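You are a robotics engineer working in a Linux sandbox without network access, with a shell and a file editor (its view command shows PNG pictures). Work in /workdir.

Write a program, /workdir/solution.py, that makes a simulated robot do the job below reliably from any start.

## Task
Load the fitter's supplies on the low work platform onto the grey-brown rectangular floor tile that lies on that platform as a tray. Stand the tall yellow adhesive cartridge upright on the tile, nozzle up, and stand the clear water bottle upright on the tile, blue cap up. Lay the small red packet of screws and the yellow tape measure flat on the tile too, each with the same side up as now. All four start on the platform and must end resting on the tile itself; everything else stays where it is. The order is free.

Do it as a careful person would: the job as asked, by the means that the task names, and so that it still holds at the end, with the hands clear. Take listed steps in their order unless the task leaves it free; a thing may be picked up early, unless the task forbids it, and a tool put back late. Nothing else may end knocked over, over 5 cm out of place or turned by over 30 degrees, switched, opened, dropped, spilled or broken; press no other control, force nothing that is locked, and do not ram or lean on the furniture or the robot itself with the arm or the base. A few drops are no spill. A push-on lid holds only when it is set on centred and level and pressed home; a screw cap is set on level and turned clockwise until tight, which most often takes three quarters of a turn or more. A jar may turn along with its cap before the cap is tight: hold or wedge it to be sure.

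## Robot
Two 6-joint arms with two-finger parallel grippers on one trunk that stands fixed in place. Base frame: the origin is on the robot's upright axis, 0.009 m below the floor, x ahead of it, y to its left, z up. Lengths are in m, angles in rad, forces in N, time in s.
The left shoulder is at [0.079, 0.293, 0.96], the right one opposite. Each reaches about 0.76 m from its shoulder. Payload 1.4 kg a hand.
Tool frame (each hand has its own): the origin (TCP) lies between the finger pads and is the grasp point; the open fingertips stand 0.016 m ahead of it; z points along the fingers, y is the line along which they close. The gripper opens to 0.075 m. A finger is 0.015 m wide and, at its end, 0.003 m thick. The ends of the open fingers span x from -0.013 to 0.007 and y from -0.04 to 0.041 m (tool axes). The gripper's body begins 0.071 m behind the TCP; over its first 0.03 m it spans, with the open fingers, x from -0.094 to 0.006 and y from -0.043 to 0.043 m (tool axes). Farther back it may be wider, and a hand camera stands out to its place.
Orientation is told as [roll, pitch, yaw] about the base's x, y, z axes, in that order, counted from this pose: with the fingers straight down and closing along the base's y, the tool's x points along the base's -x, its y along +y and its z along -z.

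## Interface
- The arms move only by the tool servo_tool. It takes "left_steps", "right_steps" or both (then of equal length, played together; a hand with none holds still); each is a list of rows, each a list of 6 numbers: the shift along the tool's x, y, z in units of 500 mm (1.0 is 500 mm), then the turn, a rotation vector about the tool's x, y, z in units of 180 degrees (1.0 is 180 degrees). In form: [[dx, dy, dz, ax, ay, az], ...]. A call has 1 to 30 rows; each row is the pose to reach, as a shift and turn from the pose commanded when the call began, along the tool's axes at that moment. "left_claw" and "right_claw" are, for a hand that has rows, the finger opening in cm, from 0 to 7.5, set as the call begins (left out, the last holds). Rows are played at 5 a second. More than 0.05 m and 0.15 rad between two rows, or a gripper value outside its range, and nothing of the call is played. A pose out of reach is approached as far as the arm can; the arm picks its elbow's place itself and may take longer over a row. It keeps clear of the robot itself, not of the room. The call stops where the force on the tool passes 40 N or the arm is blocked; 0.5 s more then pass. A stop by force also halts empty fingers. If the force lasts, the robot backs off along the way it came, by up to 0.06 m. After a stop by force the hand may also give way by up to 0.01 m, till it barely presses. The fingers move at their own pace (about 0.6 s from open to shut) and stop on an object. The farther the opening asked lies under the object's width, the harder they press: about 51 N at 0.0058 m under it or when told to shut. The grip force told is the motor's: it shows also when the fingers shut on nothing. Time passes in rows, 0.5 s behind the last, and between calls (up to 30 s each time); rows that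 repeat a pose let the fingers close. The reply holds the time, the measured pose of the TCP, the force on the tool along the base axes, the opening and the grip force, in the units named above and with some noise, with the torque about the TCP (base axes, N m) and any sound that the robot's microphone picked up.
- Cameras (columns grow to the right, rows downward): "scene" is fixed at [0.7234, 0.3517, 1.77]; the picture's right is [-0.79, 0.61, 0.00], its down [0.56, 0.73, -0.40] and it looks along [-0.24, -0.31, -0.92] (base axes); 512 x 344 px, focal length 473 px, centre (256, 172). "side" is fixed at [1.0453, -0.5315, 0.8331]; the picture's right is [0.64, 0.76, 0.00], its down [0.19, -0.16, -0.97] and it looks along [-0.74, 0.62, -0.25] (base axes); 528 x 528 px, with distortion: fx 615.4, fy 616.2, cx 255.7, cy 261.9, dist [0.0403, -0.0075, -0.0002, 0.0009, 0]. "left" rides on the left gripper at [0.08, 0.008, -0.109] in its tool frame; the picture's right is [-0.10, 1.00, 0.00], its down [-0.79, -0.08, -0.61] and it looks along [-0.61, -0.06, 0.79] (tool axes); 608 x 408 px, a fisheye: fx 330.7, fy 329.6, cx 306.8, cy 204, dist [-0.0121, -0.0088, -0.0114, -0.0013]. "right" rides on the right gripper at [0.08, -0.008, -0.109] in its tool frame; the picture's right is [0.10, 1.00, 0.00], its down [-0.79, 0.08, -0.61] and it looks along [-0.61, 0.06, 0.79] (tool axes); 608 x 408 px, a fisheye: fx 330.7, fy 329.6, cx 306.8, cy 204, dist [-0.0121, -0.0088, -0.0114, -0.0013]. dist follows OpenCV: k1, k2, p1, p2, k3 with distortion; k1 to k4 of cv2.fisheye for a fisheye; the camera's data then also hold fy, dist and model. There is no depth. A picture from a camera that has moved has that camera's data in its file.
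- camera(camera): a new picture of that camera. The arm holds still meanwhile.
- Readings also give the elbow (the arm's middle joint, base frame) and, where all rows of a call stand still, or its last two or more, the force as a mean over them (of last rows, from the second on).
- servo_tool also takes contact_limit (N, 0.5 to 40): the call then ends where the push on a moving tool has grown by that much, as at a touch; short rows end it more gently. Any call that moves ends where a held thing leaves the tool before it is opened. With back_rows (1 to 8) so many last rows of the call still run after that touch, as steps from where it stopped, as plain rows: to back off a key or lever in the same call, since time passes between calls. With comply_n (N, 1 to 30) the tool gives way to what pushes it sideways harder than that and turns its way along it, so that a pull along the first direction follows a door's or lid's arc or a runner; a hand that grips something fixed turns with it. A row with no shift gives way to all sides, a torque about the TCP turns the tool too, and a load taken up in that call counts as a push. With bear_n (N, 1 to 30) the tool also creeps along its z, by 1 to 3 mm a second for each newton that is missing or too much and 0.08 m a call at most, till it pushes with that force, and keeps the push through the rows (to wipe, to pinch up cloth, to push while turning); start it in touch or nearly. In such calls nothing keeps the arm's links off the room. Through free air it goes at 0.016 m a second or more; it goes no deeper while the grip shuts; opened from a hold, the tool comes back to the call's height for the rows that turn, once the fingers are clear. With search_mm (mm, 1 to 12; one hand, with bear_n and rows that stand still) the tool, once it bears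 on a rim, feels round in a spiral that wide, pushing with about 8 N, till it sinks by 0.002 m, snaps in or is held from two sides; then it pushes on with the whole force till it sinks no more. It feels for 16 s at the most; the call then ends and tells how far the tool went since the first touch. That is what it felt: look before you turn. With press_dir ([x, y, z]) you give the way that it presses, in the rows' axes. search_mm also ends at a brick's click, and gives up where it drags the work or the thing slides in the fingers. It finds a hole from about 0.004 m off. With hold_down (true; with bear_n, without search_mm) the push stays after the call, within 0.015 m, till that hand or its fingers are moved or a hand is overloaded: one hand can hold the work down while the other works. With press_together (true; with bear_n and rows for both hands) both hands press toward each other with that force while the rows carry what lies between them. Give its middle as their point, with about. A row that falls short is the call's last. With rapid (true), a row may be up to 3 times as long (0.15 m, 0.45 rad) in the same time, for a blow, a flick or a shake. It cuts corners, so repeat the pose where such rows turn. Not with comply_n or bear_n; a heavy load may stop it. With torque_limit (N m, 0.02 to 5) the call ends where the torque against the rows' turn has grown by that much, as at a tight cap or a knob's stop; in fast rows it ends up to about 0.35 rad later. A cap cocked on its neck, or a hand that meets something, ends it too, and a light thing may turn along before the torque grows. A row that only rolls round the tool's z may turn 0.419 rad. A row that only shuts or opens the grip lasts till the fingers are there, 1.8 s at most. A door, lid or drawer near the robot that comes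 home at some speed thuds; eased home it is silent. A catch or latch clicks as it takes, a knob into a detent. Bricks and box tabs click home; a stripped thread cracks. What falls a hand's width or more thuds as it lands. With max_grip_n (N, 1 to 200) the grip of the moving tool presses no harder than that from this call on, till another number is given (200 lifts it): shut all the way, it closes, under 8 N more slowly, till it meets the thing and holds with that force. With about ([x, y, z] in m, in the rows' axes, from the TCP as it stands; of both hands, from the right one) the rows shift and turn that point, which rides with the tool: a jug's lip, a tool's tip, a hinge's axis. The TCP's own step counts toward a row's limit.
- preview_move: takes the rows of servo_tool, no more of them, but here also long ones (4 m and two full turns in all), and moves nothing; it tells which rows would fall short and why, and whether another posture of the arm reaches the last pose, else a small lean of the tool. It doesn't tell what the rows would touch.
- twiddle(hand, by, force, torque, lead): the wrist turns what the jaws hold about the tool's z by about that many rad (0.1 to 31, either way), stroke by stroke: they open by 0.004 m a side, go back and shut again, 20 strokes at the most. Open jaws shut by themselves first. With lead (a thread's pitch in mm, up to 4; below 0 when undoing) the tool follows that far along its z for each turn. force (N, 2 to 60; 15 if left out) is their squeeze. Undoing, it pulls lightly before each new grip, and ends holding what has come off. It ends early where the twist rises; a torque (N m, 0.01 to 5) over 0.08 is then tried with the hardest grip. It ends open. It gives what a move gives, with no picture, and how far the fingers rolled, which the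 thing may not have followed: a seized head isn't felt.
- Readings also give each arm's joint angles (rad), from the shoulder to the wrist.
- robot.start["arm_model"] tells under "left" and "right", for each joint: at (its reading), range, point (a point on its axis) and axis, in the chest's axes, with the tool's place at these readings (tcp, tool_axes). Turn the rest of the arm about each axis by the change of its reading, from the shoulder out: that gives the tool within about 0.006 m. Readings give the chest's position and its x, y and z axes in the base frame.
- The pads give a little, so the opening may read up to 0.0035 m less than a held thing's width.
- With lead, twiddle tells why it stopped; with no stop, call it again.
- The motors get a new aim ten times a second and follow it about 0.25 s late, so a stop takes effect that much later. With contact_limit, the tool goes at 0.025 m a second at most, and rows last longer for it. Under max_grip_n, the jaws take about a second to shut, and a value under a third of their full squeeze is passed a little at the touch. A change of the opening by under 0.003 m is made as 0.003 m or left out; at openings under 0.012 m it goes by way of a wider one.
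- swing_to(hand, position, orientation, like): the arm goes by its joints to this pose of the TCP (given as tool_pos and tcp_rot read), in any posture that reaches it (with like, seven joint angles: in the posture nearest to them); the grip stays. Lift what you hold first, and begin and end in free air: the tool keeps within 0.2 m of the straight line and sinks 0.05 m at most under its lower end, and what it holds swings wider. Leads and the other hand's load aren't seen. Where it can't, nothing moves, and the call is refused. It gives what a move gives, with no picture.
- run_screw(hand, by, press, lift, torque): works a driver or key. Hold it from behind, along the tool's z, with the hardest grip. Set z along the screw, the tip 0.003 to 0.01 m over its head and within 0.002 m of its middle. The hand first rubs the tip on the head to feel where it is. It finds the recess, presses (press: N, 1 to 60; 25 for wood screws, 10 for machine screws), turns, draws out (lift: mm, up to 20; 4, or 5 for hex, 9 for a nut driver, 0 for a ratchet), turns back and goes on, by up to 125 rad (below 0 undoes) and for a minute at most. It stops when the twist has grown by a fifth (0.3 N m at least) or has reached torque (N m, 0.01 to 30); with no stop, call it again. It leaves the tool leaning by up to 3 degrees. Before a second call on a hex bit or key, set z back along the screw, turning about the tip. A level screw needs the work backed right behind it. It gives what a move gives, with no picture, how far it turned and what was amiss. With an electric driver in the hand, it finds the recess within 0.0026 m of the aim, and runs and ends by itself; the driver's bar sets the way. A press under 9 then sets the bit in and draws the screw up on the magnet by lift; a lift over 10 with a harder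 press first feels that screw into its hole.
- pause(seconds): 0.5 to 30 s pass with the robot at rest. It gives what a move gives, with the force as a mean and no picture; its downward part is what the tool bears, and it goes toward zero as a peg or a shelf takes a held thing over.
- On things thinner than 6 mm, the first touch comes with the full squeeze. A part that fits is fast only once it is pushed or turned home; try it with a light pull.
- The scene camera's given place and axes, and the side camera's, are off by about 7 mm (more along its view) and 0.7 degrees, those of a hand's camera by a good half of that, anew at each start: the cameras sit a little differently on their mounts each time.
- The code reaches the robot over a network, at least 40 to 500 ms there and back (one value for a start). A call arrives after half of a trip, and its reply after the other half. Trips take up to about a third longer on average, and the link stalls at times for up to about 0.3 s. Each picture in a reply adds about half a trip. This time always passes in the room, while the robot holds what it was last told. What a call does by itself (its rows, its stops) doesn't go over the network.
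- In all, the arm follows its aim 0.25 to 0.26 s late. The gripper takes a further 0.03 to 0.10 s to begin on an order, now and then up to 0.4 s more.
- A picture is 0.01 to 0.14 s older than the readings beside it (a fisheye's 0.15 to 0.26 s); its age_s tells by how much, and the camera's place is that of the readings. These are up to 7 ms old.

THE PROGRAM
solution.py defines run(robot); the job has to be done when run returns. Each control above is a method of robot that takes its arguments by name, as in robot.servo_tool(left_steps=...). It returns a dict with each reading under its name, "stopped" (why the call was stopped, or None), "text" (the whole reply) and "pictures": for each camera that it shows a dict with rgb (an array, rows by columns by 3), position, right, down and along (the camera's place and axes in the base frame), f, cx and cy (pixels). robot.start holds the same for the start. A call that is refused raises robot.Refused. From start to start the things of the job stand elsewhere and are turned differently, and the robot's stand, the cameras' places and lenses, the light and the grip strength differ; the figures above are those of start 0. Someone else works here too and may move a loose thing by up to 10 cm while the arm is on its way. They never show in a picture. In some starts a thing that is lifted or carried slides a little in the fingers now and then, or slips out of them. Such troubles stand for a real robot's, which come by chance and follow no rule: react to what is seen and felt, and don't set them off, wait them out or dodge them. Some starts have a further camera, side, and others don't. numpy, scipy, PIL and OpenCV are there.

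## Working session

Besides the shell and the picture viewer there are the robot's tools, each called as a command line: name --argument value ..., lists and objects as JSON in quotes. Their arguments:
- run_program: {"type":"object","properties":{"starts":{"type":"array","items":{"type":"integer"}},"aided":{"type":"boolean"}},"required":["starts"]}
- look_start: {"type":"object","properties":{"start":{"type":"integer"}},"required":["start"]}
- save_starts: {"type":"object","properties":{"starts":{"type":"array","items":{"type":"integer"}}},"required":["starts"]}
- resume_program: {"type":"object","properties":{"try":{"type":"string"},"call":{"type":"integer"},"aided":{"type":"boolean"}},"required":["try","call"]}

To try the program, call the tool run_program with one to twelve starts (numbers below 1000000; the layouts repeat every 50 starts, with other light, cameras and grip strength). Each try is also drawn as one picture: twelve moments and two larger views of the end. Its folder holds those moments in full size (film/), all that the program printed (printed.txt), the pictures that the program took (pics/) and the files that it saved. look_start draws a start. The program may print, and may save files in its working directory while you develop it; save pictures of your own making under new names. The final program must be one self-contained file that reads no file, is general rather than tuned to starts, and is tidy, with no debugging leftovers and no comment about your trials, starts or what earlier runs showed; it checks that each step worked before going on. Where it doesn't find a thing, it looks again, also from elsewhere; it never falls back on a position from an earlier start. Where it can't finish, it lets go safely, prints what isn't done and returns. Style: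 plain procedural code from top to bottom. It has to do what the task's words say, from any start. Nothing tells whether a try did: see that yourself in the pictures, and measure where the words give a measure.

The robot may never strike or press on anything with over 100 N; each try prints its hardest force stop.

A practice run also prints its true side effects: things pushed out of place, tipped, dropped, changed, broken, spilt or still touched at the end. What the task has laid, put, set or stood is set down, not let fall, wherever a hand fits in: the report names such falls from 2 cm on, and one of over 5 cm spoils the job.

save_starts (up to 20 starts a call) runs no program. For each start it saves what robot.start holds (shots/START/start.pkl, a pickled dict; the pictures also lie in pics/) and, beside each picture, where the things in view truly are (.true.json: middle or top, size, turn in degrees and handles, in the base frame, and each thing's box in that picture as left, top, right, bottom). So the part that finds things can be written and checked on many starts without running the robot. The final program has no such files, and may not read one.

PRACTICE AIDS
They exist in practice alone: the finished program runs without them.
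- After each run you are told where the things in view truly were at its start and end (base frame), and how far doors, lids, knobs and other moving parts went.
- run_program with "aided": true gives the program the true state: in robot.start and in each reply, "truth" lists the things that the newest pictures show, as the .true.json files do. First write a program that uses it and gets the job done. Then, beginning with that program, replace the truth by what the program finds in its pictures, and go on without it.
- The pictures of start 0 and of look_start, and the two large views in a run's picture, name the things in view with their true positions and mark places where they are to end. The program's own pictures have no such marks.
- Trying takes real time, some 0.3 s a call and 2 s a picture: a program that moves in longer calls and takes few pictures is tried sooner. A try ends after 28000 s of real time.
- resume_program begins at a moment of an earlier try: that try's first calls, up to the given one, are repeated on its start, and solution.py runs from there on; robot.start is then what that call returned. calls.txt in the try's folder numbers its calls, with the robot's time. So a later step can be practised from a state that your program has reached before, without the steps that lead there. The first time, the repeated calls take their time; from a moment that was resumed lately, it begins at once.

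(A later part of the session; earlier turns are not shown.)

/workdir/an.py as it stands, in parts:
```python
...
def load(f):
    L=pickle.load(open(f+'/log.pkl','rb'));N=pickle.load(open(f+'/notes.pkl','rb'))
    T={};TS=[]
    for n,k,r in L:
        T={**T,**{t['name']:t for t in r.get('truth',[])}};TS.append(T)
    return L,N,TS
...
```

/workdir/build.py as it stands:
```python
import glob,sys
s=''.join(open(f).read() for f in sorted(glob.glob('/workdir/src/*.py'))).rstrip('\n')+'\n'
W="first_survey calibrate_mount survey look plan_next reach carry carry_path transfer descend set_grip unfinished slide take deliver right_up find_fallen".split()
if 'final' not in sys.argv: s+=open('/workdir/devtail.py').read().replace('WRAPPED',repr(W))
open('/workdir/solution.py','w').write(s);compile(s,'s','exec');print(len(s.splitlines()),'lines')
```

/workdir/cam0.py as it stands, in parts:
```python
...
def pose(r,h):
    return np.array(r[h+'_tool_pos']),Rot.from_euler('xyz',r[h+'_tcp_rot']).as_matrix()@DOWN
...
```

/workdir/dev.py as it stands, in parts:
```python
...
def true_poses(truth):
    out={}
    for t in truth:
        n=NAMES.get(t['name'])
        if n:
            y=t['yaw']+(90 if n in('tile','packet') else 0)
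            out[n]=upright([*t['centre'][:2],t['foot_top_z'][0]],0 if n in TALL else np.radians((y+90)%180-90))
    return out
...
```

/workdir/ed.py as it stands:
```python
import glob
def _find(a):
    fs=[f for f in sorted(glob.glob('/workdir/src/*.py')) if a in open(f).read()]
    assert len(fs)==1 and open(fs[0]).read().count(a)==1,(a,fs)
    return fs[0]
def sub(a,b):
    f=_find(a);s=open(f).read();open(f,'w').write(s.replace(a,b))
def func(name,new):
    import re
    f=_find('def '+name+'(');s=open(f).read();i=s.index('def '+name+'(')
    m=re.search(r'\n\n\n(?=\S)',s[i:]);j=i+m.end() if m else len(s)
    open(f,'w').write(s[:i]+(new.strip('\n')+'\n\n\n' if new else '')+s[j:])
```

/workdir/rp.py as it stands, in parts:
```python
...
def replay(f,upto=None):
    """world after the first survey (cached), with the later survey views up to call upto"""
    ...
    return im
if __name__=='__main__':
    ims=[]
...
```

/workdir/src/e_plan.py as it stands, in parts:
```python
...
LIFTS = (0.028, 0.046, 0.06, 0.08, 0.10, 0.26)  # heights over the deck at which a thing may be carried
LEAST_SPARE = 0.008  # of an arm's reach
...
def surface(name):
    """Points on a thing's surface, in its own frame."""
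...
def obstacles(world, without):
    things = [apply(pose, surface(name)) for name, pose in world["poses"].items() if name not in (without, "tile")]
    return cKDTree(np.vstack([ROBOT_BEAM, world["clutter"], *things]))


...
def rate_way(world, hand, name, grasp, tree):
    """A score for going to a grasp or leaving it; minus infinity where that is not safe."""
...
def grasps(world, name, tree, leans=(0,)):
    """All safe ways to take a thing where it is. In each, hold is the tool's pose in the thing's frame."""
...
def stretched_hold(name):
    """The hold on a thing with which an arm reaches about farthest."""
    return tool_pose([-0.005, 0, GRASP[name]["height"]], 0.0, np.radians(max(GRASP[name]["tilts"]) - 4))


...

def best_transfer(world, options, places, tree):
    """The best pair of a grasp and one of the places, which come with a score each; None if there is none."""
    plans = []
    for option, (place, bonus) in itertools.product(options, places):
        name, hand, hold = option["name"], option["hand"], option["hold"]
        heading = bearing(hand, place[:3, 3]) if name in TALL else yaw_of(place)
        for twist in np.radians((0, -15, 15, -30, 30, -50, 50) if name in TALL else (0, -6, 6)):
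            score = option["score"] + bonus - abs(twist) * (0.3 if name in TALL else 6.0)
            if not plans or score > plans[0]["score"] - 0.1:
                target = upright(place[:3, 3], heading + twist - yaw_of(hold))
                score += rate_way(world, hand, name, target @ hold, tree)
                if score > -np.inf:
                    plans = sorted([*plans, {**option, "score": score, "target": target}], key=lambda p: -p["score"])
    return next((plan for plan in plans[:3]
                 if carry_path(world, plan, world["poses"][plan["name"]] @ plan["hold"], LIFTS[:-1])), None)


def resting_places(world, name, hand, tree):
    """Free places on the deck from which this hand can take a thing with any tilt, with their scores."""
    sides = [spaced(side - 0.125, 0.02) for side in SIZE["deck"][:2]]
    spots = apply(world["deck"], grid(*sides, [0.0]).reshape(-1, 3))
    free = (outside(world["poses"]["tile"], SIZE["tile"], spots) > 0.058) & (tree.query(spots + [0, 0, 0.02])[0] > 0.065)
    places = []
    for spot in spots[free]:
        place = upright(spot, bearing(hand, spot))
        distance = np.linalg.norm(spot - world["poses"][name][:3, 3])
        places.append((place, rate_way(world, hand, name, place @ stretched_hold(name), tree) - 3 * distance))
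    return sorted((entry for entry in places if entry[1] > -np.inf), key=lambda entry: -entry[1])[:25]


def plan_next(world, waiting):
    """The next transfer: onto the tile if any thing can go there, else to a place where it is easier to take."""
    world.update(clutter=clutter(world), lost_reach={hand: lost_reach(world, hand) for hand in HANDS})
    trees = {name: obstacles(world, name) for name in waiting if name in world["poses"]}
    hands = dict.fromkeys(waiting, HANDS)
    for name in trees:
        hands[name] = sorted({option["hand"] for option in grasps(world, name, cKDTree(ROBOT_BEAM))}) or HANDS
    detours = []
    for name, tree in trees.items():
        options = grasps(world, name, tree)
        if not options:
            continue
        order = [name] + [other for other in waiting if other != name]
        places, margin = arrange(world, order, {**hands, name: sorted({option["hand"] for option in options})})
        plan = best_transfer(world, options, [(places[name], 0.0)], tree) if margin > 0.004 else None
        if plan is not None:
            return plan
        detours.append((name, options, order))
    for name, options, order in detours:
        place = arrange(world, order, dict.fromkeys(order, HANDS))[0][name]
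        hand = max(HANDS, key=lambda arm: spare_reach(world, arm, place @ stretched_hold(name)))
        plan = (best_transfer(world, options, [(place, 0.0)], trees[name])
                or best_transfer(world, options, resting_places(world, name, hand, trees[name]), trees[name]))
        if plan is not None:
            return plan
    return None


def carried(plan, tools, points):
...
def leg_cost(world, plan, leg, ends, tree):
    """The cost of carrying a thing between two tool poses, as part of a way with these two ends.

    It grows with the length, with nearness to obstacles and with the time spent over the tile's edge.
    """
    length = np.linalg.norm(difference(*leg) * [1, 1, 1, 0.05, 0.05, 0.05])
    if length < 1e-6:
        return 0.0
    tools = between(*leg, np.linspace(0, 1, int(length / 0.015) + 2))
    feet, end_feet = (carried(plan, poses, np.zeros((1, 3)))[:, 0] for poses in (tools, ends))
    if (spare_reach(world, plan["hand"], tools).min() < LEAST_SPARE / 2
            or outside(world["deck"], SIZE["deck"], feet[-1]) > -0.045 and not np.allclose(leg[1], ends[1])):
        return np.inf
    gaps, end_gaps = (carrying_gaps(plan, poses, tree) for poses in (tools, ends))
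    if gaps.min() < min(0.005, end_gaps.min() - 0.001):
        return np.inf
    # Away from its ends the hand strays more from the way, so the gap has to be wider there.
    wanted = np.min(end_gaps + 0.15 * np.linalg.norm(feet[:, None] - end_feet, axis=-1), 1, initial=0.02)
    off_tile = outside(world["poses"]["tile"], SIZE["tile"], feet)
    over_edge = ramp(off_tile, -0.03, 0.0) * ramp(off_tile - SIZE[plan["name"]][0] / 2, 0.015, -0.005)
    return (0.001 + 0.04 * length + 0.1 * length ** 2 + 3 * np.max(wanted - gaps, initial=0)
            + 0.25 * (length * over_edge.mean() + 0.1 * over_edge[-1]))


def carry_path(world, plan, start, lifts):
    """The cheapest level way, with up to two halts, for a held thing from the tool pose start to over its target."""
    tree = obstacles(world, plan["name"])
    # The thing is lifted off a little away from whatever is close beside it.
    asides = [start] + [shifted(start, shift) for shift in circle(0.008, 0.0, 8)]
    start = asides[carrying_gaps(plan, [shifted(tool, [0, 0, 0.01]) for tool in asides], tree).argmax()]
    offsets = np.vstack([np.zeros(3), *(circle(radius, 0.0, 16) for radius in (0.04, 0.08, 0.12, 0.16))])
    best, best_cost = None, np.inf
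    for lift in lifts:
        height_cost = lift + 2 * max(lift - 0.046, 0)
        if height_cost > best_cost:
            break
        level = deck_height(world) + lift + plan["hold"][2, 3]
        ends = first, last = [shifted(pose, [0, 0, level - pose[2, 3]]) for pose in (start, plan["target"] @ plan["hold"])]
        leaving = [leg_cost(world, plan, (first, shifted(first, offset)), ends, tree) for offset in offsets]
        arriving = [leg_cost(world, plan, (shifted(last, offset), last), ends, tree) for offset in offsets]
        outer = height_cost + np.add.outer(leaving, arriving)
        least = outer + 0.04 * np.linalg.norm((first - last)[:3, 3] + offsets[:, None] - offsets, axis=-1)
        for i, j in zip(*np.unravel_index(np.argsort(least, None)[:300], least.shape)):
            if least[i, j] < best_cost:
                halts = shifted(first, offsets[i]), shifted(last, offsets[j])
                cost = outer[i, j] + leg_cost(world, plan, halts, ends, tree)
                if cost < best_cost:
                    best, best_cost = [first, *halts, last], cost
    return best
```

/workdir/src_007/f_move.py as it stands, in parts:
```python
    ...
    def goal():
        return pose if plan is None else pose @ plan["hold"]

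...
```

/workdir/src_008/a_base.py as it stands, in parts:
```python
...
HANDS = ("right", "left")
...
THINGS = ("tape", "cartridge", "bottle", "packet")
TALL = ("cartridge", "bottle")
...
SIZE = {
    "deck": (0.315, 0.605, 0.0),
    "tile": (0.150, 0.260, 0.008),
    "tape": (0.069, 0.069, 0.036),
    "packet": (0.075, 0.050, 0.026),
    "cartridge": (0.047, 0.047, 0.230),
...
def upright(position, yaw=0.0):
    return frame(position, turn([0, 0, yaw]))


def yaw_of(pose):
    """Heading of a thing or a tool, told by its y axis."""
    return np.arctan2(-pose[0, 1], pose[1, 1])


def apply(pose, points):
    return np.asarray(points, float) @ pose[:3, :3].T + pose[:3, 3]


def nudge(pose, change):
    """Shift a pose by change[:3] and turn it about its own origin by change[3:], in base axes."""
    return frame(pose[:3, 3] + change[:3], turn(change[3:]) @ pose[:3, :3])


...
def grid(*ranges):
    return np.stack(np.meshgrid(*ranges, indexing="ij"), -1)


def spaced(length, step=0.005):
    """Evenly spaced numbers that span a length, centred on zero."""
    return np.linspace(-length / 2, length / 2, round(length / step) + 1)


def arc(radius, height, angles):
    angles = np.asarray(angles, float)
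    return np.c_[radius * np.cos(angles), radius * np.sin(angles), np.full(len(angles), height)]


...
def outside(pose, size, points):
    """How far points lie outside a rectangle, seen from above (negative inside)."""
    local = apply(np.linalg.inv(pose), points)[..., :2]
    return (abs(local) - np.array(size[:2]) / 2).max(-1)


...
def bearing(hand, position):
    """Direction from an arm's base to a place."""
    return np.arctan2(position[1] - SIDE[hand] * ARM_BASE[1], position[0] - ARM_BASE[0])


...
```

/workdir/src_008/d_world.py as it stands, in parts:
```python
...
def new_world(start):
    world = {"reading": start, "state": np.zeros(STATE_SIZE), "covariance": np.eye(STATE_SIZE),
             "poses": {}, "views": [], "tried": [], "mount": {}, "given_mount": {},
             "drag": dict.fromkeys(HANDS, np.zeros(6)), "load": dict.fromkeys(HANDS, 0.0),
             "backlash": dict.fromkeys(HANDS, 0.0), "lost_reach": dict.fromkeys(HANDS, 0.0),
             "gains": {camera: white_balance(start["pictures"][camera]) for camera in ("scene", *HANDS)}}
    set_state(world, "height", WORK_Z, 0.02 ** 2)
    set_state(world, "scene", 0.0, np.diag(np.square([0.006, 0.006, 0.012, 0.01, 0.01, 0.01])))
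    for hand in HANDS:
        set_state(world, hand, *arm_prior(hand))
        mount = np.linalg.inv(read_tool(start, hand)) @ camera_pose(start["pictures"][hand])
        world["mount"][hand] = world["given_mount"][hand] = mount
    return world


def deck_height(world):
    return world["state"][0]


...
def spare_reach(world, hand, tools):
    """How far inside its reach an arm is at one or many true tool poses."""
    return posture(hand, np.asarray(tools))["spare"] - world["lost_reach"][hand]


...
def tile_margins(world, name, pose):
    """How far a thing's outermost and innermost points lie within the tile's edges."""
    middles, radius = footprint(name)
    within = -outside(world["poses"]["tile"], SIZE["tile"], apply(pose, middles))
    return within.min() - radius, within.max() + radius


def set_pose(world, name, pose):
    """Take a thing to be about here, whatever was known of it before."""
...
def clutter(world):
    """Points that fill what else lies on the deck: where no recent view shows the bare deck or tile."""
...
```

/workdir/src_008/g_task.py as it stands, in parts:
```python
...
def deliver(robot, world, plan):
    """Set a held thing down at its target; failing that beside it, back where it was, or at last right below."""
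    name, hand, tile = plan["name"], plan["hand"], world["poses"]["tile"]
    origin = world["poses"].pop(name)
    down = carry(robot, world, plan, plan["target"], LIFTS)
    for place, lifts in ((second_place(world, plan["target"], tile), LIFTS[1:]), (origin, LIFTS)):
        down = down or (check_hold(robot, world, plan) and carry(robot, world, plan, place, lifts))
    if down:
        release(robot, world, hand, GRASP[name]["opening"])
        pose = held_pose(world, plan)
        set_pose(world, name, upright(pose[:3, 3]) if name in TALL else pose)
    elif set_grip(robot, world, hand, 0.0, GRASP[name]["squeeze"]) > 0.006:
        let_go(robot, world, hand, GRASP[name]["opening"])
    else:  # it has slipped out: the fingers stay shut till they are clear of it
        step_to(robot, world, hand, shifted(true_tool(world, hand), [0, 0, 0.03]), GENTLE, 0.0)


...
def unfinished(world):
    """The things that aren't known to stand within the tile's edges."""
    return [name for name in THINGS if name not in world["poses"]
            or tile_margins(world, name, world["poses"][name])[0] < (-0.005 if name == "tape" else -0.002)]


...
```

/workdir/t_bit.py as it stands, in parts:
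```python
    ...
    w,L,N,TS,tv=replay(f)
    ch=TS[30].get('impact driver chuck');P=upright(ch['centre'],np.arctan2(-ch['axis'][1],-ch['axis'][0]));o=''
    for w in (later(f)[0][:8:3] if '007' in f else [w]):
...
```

View /workdir/runs/008_start15/film.png

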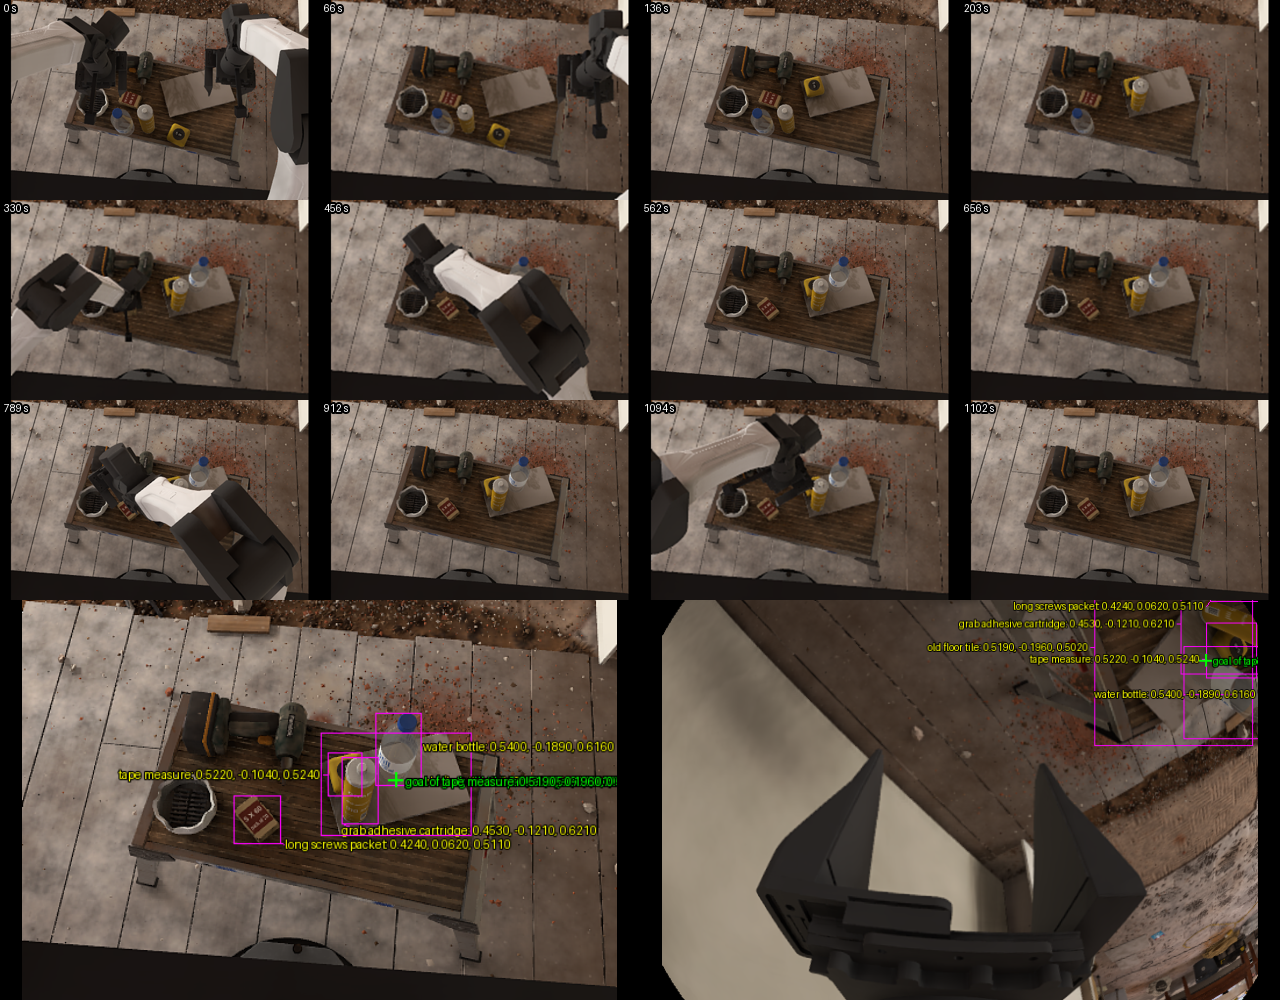

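```bash
cd /workdir && cat > e10.py <<'E'
from ed import *
sub('for radius in (0.04, 0.08, 0.12, 0.16))','for radius in (0.04, 0.08, 0.12, 0.16, 0.19, 0.22))')
sub('''    if (spare_reach(world, plan["hand"], tools).min() < LEAST_SPARE / 2
            or outside(world["deck"], SIZE["deck"], feet[-1]) > -0.045 and not np.allclose(leg[1], ends[1])):
        return np.inf
''','''    brink, end_brink = (outside(world["deck"], SIZE["deck"], points).max() for points in (feet, end_feet))
    if spare_reach(world, plan["hand"], tools).min() < LEAST_SPARE / 2 or brink > max(end_brink + 0.001, -0.02):
        return np.inf
''')
sub('''            + 0.25 * (length * over_edge.mean() + 0.1 * over_edge[-1]))''','''            + 0.25 * (length * over_edge.mean() + 0.1 * over_edge[-1]) + 0.5 * max(brink + 0.055, 0))''')
sub('''    It grows with the length, with nearness to obstacles and with the time spent over the tile's edge.''','''    It grows with the length, with nearness to obstacles or the deck's brink, and with the time over the tile's edge.''')
sub('np.argsort(least, None)[:300]','np.argsort(least, None)[:800]')
sub('def best_transfer(world, options, places, tree):','def best_transfer(world, options, places, tree, lifts=LIFTS[:-1]):')
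sub('plan["hold"], LIFTS[:-1])), None)','plan["hold"], lifts)), None)')
func('resting_places','''
def resting_places(world, name, goal, tree):
    """Places on the deck, not yet used for it, from which a thing can be taken on to a goal; with their scores."""
    hand = max(HANDS, key=lambda arm: spare_reach(world, arm, goal @ stretched_hold(name)))
    spots = apply(world["deck"], grid(*(spaced(side - 0.125, 0.02) for side in SIZE["deck"][:2]), [0.0]).reshape(-1, 3))
    free = (outside(world["poses"]["tile"], SIZE["tile"], spots) > 0.058) & (tree.query(spots + [0, 0, 0.02])[0] > 0.065)
    for used in world["rests"][name]:
        free &= np.linalg.norm(spots - used[:3, 3], axis=1) > 0.07
    places = []
    for spot in spots[free]:
        place = upright(spot, bearing(hand, spot))
        way = 3 * np.linalg.norm(spot - world["poses"][name][:3, 3]) + 2 * np.linalg.norm(spot - goal[:3, 3])
        places.append((place, rate_way(world, hand, name, place @ stretched_hold(name), tree) - way))
    return sorted((entry for entry in places if entry[1] > -np.inf), key=lambda entry: -entry[1])[:25]
''')
sub('''        hand = max(HANDS, key=lambda arm: spare_reach(world, arm, place @ stretched_hold(name)))
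        plan = (best_transfer(world, options, [(place, 0.0)], trees[name])
                or best_transfer(world, options, resting_places(world, name, hand, trees[name]), trees[name]))
        if plan is not None:
            return plan
''','''        plan = (best_transfer(world, options, [(place, 0.0)], trees[name])
                or len(world["rests"][name]) < 3
                and best_transfer(world, options, resting_places(world, name, place, trees[name]), trees[name])
                or best_transfer(world, options, [(place, 0.0)], trees[name], LIFTS))
        if plan is not None:
            return plan
''')
sub('''"poses": {}, "views": [], "tried": [], "mount": {}, "given_mount": {},''','''"poses": {}, "views": [], "mount": {}, "given_mount": {},
             "tried": [], "rests": {name: [] for name in THINGS},''')
sub('''        set_pose(world, name, upright(pose[:3, 3]) if name in TALL else pose)
''','''        set_pose(world, name, upright(pose[:3, 3]) if name in TALL else pose)
        if tile_margins(world, name, pose)[1] < 0:
            world["rests"][name].append(pose)
''')
E
python e10.py; cat > t_sim.py <<'E'
from rp import *
import json,dev
w0,L,N,TS,tv=replay('runs/007_start57');CL=apply(np.linalg.inv(w0['deck']),clutter(w0))
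def layout(s):
    T={}
    for f in glob.glob('shots/%d/pics/*.true.json'%s):
        for t in json.load(open(f))['things']: T[t['name']]=t
    P=true_poses(T.values())
    for f in glob.glob('runs/00[5-9]_start%d'%s)[-1:]:
        if len(P)<5: T={**load(f)[2][19],**T};P=true_poses(T.values())
    ch=T.get('impact driver chuck')
    if ch is None or len(P)<5: return None
    D=upright([*ch['centre'][:2],P['tile'][2,3]],np.arctan2(-ch['axis'][1],-ch['axis'][0])-np.radians(7))@upright([-.051,-.072,0])
    return D,P
if not os.path.exists('lay.pkl'): pickle.dump([l for l in map(layout,range(20)) if l],open('lay.pkl','wb'))
LAY=pickle.load(open('lay.pkl','rb'))
def make(seed):
    r=np.random.default_rng(seed);D,P=LAY[r.integers(len(LAY))];D2=nudge(LAY[r.integers(len(LAY))][0],r.normal(0,1,6)*[.005,.01,0,0,0,.02])
    w=new_world(L[0][2]);w['deck']=D2;w['state'][0]=D2[2,3]
    for n in ('tile',)+THINGS:
        p=D2@np.linalg.inv(D)@P[n]
        set_pose(w,n,p)
    cl=apply(D2,CL);lost={h:max(r.normal(.004,.008),0) for h in HANDS}
    dev.clutter=lambda w:cl;dev.lost_reach=lambda w,h:lost[h];w['clutter']=cl
    return w,r,lost
def jolt(w,n,r):
    tree=obstacles(w,n)
    for k in range(50):
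        p=nudge(w['poses'][n],np.r_[arc(r.uniform(.03,.1),0,[r.uniform(0,7)])[0],0,0,r.normal(0,.2)])
        pts=apply(p,surface(n))
        if tree.query(pts)[0].min()>.008 and outside(w['deck'],SIZE['deck'],pts).max()<0.005 and tile_margins(w,n,p)[1]<0: set_pose(w,n,p);return
def sim(seed,stop=99):
    w,r,lost=make(seed);mv=r.choice(['tape','packet','']);o='';t=time.time();bad=False
    for k in range(10):
        u=unfinished(w)
        if not u or k==stop: break
        p=plan_next(w,u)
        if p is None: o+=' NONE %s'%u;bad=True;break
        n=p['name']
        if n==mv: jolt(w,n,r);mv='';o+=' *';continue
        path=carry_path(w,p,w['poses'][n]@p['hold'],LIFTS);l=1000*(path[0][2,3]-p['hold'][2,3]-deck_height(w))
        o+=' %s%s%.0f%s'%(n[:2],p['hand'][0].upper(),p['score'],'' if l<30 else '/%.0f'%l)
        set_pose(w,n,nudge(p['target'],r.normal(0,1,6)*[.002,.002,0,0,0,.03]))
        if tile_margins(w,n,p['target'])[1]<0: w['rests'][n].append(p['target']);o+='r'
    print(seed,(w['deck'][:2,3]*1000).round(),'lost %.0f %.0f'%(1000*lost['right'],1000*lost['left']),o,'%.0fs'%(time.time()-t),flush=True)
    return w
if __name__=='__main__':
    for s in eval(sys.argv[1]): sim(s)
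E
python -c "import t_sim;print(len(t_sim.LAY))"; export OMP_NUM_THREADS=1 OPENBLAS_NUM_THREADS=1; (python t_sim.py 'range(0,40)' > /tmp/s1.txt 2>&1 &); python t_sim.py 'range(40,80)' > /tmp/s2.txt 2>&1; sleep 60; cat /tmp/s1.txt /tmp/s2.txt
```

```text
13
Still running in the background as job /tmp/bash_jobs.1000/3d908d701b97 (pid 4860).
```

```bash
cat /tmp/s1.txt /tmp/s2.txt | sed -E 's/\[ ?([0-9]+)\. +(-?[0-9]+)\.\]/\1,\2/; s/lost //'
```

```text
0 482,29 12 0  taR-1 caR-0 boR-0 * paL-5/46 25s
1 500,21 9 7  * taR-1 caR-0 boR-0 paL-2 22s
2 522,14 10 6  * taR-1 caR-0 boR-0 paL-4/46r paR-3 58s
3 482,74 2 0  * taR-0 caR-0 boR-0 paL-2/46 26s
4 466,29 5 0  * taR-0 caR-0 boR-0 paL-2/46r paL-1 27s
5 500,10 0 10  * taR-0 caR-0 boR-0 paL-2 22s
6 505,-8 16 6  taR-1 caR-0 boR-0 paL-2r paR-2/46 37s
7 484,19 15 0  * taR-1 caR-0 boR-0 paL-2 18s
8 446,-76 11 12  * taR-1 caR-0 boR-0 paL-2r paR-0 52s
9 469,-64 6 1  taR-0 caR-0 boR-0 paL-2r paR-1 34s
10 464,4 11 8  taR-1 caR-0 boR-0 * paR-3 18s
11 502,82 4 10  taR-1 caR-0 boR-0 paL-2/46 14s
12 530,26 0 3  * taR-1 caR-0 boR-0 paL-2/46 21s
13 453,-38 4 0  * taR-0 caR-0 boR-0 paL-2r paR-1 79s
14 502,-4 8 12  taR-1 caR-0 boR-0 paL-3r paR-1 34s
15 537,72 10 0  * taR-1 caL-0 boL-0 paL-2 19s
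16 527,16 1 0  taR-1 caR-0 boR-0 paL-2/46 19s
17 509,7 0 2  taR-1 caR-0 boR-0 * paL-1r paR-1 38s
18 488,13 9 17  taR-0 caR-0 boR-0 * paR-1 23s
19 499,11 0 9  taR-0 caR-0 boR-0 * paL-2/46 21s
20 531,33 0 0  taR-1 caR-0 boR-0 paL-3 18s
21 515,-6 0 2  taR-1 caR-0 boR-0 paL-2r paR-1 17s
22 446,-75 14 1  * taR-1 caR-0 boR-0 paR-2/46 26s
23 534,85 9 11  taR-1 caR-1 boR-0 paL-2 15s
24 454,-74 0 12  * taR-3 caR-0 boR-0 paR-2 31s
25 454,44 0 22  * taR-0 caR-0 boR-0 paL-2 19s
26 481,29 2 15  * taR-1 caR-0 boR-0 paL-2r paR-1 27s
27 537,96 13 1  taR-1 caL-1 boL-0 paL-2 16s
28 469,-50 0 7  taR-1 caR-0 boR-0 paL-2 16s
29 534,6 4 9  * taR-1 caR-0 boR-0 paL-3/46r paR-1 41s
30 528,9 15 5  taR-1 caR-0 boR-0 paL-3r paR-1 31s
31 469,-42 6 13  taR-0 caR-0 boR-0 * paR-2/46 20s
32 458,49 8 0  taR-1 caR-0 boR-0 paL-2r paR-1 23s
33 491,12 9 19  taR-0 caR-0 boR-0 paL-3r paR-1 19s
34 527,33 7 6  taR-1 caR-0 boR-0 * paL-1 15s
35 456,-50 4 8  taR-0 caR-0 boR-0 paR-3 19s
36 452,46 4 0  caR-0 * taR-1 boR-0 paL-3/46 20s
37 531,73 0 9  caR-0 taR-1 boR-0 * paL-3 16s
38 496,20 11 5  * taR-1 caR-0 boR-0 paL-2r paL-1 19s
39 497,20 19 0  taR-1 caR-0 boR-0 * paL-1/46 18s
40 528,79 15 0  taR-1 caL-0 boL-0 paL-2 16s
41 469,12 0 0  taR-0 caR-0 boR-0 * paL-1 19s
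42 502,20 1 4  taR-1 caR-0 boR-0 paL-3r paR-1 41s
43 486,16 6 0  taR-1 caR-0 boR-0 * paL-1 23s
44 495,73 0 7  caR-0 taR-1 boR-0 paL-3 19s
45 521,7 10 0  taR-1 caR-0 boR-0 * paL-1 21s
46 474,-51 0 5  taR-1 caR-0 boR-0 * paR-1 26s
47 533,67 0 2  taR-1 caR-0 boL-0 * paL-3r paR-2 37s
48 501,8 0 7  taR-1 caR-0 boR-0 paL-3r paR-1 35s
49 459,-60 0 3  * taR-0 caR-0 boR-0 paR-2/46 23s
50 505,19 10 6  taR-0 caR-0 boR-0 * paL-2r paR-2 36s
51 464,13 18 1  * taR-0 caR-0 boR-0 paL-1 18s
52 483,22 5 0  taR-1 caR-0 boR-0 paL-2/46 16s
53 530,17 14 15  taR-1 caR-0 boR-0 paL-4/46r paR-2 29s
54 453,62 4 13  taR-1 caR-0 boR-0 paL-1/46 16s
55 492,9 0 10  taR-1 caR-0 boR-0 paL-2 17s
56 534,104 21 0  taR-1 caL-0 boL-0 paL-1/46 15s
57 485,38 1 7  * taR-2 caR-0 boR-0 paL-2/46 20s
58 453,-83 5 1  caR-0 taR-1 boR-0 paR-4/46 20s
59 532,25 0 21  taR-1 caR-0 boR-0 paL-4/46r paR-1 32s
60 451,-54 18 3  taR-1 caL-0 boR-0 * paL-2r paR-1 23s
61 454,-68 9 11  * taR-1 caR-0 boR-0 paL-2r paR-1 50s
62 517,1 0 0  taR-0 caR-0 boR-0 * paL-3r paR-1 18s
63 536,-11 6 14  * taR-1 caR-0 boR-0 paL-4r paR-1 48s
64 466,-2 4 2  taR-0 caR-0 boR-0 paL-3/46 18s
65 535,20 5 0  taR-1 caR-0 boR-0 paL-1 18s
66 464,7 13 8  taR-1 caR-0 boR-0 paL-2/46 17s
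67 494,5 9 0  * taR-1 caR-0 boR-0 paL-3r paR-1 22s
68 500,25 7 0  * taR-1 caR-0 boR-0 paL-2 21s
69 526,33 0 3  taR-1 caR-0 boR-0 * paL-1 17s
70 447,-53 4 10  * taR-1 caR-0 boR-0 paL-2/46 19s
71 527,17 0 0  * taR-1 caR-0 boR-0 paL-2/46 22s
72 507,18 13 7  caR-0 * taR-0 boR-0 paL-2 21s
73 500,14 0 0  * taR-1 caR-0 boR-0 paL-2/46r paR-1 49s
74 469,-40 5 2  caR-0 taR-0 boR-0 paR-4/46 18s
75 456,53 13 19  * taR-1 caR-0 boR-0 paL-1/46 18s
76 516,22 15 15  taR-1 caR-0 boR-0 paL-2 17s
77 504,39 13 0  * taR-1 caR-0 boR-0 paL-2 19s
78 496,3 10 24  taR-1 caR-0 boR-0 * paL-1r paR-1 30s
79 464,-44 8 0  * taR-0 caR-0 boR-0 paR-3 20s
```

```bash
cd /workdir && cat > t_gr.py <<'E'
from t_sim import *
if sys.argv[1]=='packet':
  for n in ('tile',)+THINGS:
    A=np.array([[*(np.linalg.inv(D)@P[n])[:2,3]*1000,np.degrees(yaw_of(np.linalg.inv(D)@P[n]))] for D,P in LAY]);print(n,A.min(0).round(),A.max(0).round())
  A=np.array([[*D[:2,3]*1000,np.degrees(yaw_of(D))] for D,P in LAY]);print(A.min(0).round(),A.max(0).round())
n=sys.argv[1];bad=0;tot=0
for seed in range(1000,1300):
    w,r,lost=make(seed);w['lost_reach']=lost;moved=seed%2
    tree=obstacles(w,n)
    for k in range(200):
        p=nudge(w['poses'][n],np.r_[r.uniform(-.03,.03,2),0,0,0,r.uniform(0,7)])
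        if tree.query(apply(p,surface(n)))[0].min()>.006 and tile_margins(w,n,p)[1]<0: set_pose(w,n,p);break
    for o in THINGS:
        if o!=n: del w['poses'][o]
    if moved: jolt(w,n,r)
    op=grasps(w,n,obstacles(w,n));q=np.linalg.inv(w['deck'])@w['poses'][n]
    if not op or op[0]['score']<-5: print(seed,'moved' if moved else '',(w['poses'][n][:2,3]*1000).round(),(q[:2,3]*1000).round(),round((np.degrees(yaw_of(w['poses'][n]))+90)%180-90),op and round(op[0]['score'],1))
E
export OMP_NUM_THREADS=1 OPENBLAS_NUM_THREADS=1; (python t_gr.py tape > /tmp/a.txt &); python t_gr.py packet; echo TAPE; cat /tmp/a.txt
```

```text
tile [  68. -152.   -5.] [  93. -105.   28.]
tape [-130. -225.  -87.] [ -55. -104.   85.]
cartridge [-132. -106.    0.] [-60.  28.  13.]
bottle [-132.    4.    0.] [-77. 123.  13.]
packet [-25.  97. -65.] [  8. 129.  91.]
[452. -62. -13.] [534.  86.  -0.]
1027 moved [596. 120.] [ 36. 131.] 31 -6.0
TAPE
```

```bash
cd /workdir && cat /tmp/a.txt; python - <<'E'
from ed import *
sub('''        plan = (best_transfer(world, options, [(place, 0.0)], trees[name])
                or len(world["rests"][name]) < 3
                and best_transfer(world, options, resting_places(world, name, place, trees[name]), trees[name])
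                or''','''        rests = resting_places(world, name, place, trees[name]) if len(world["rests"][name]) < 3 else []
        plan = (best_transfer(world, options, [(place, 0.0)], trees[name])
                or best_transfer(world, options, rests, trees[name])
                or''')
E
python build.py; rm -rf src_009; cp -r src src_009
```

```text
1681 lines
```

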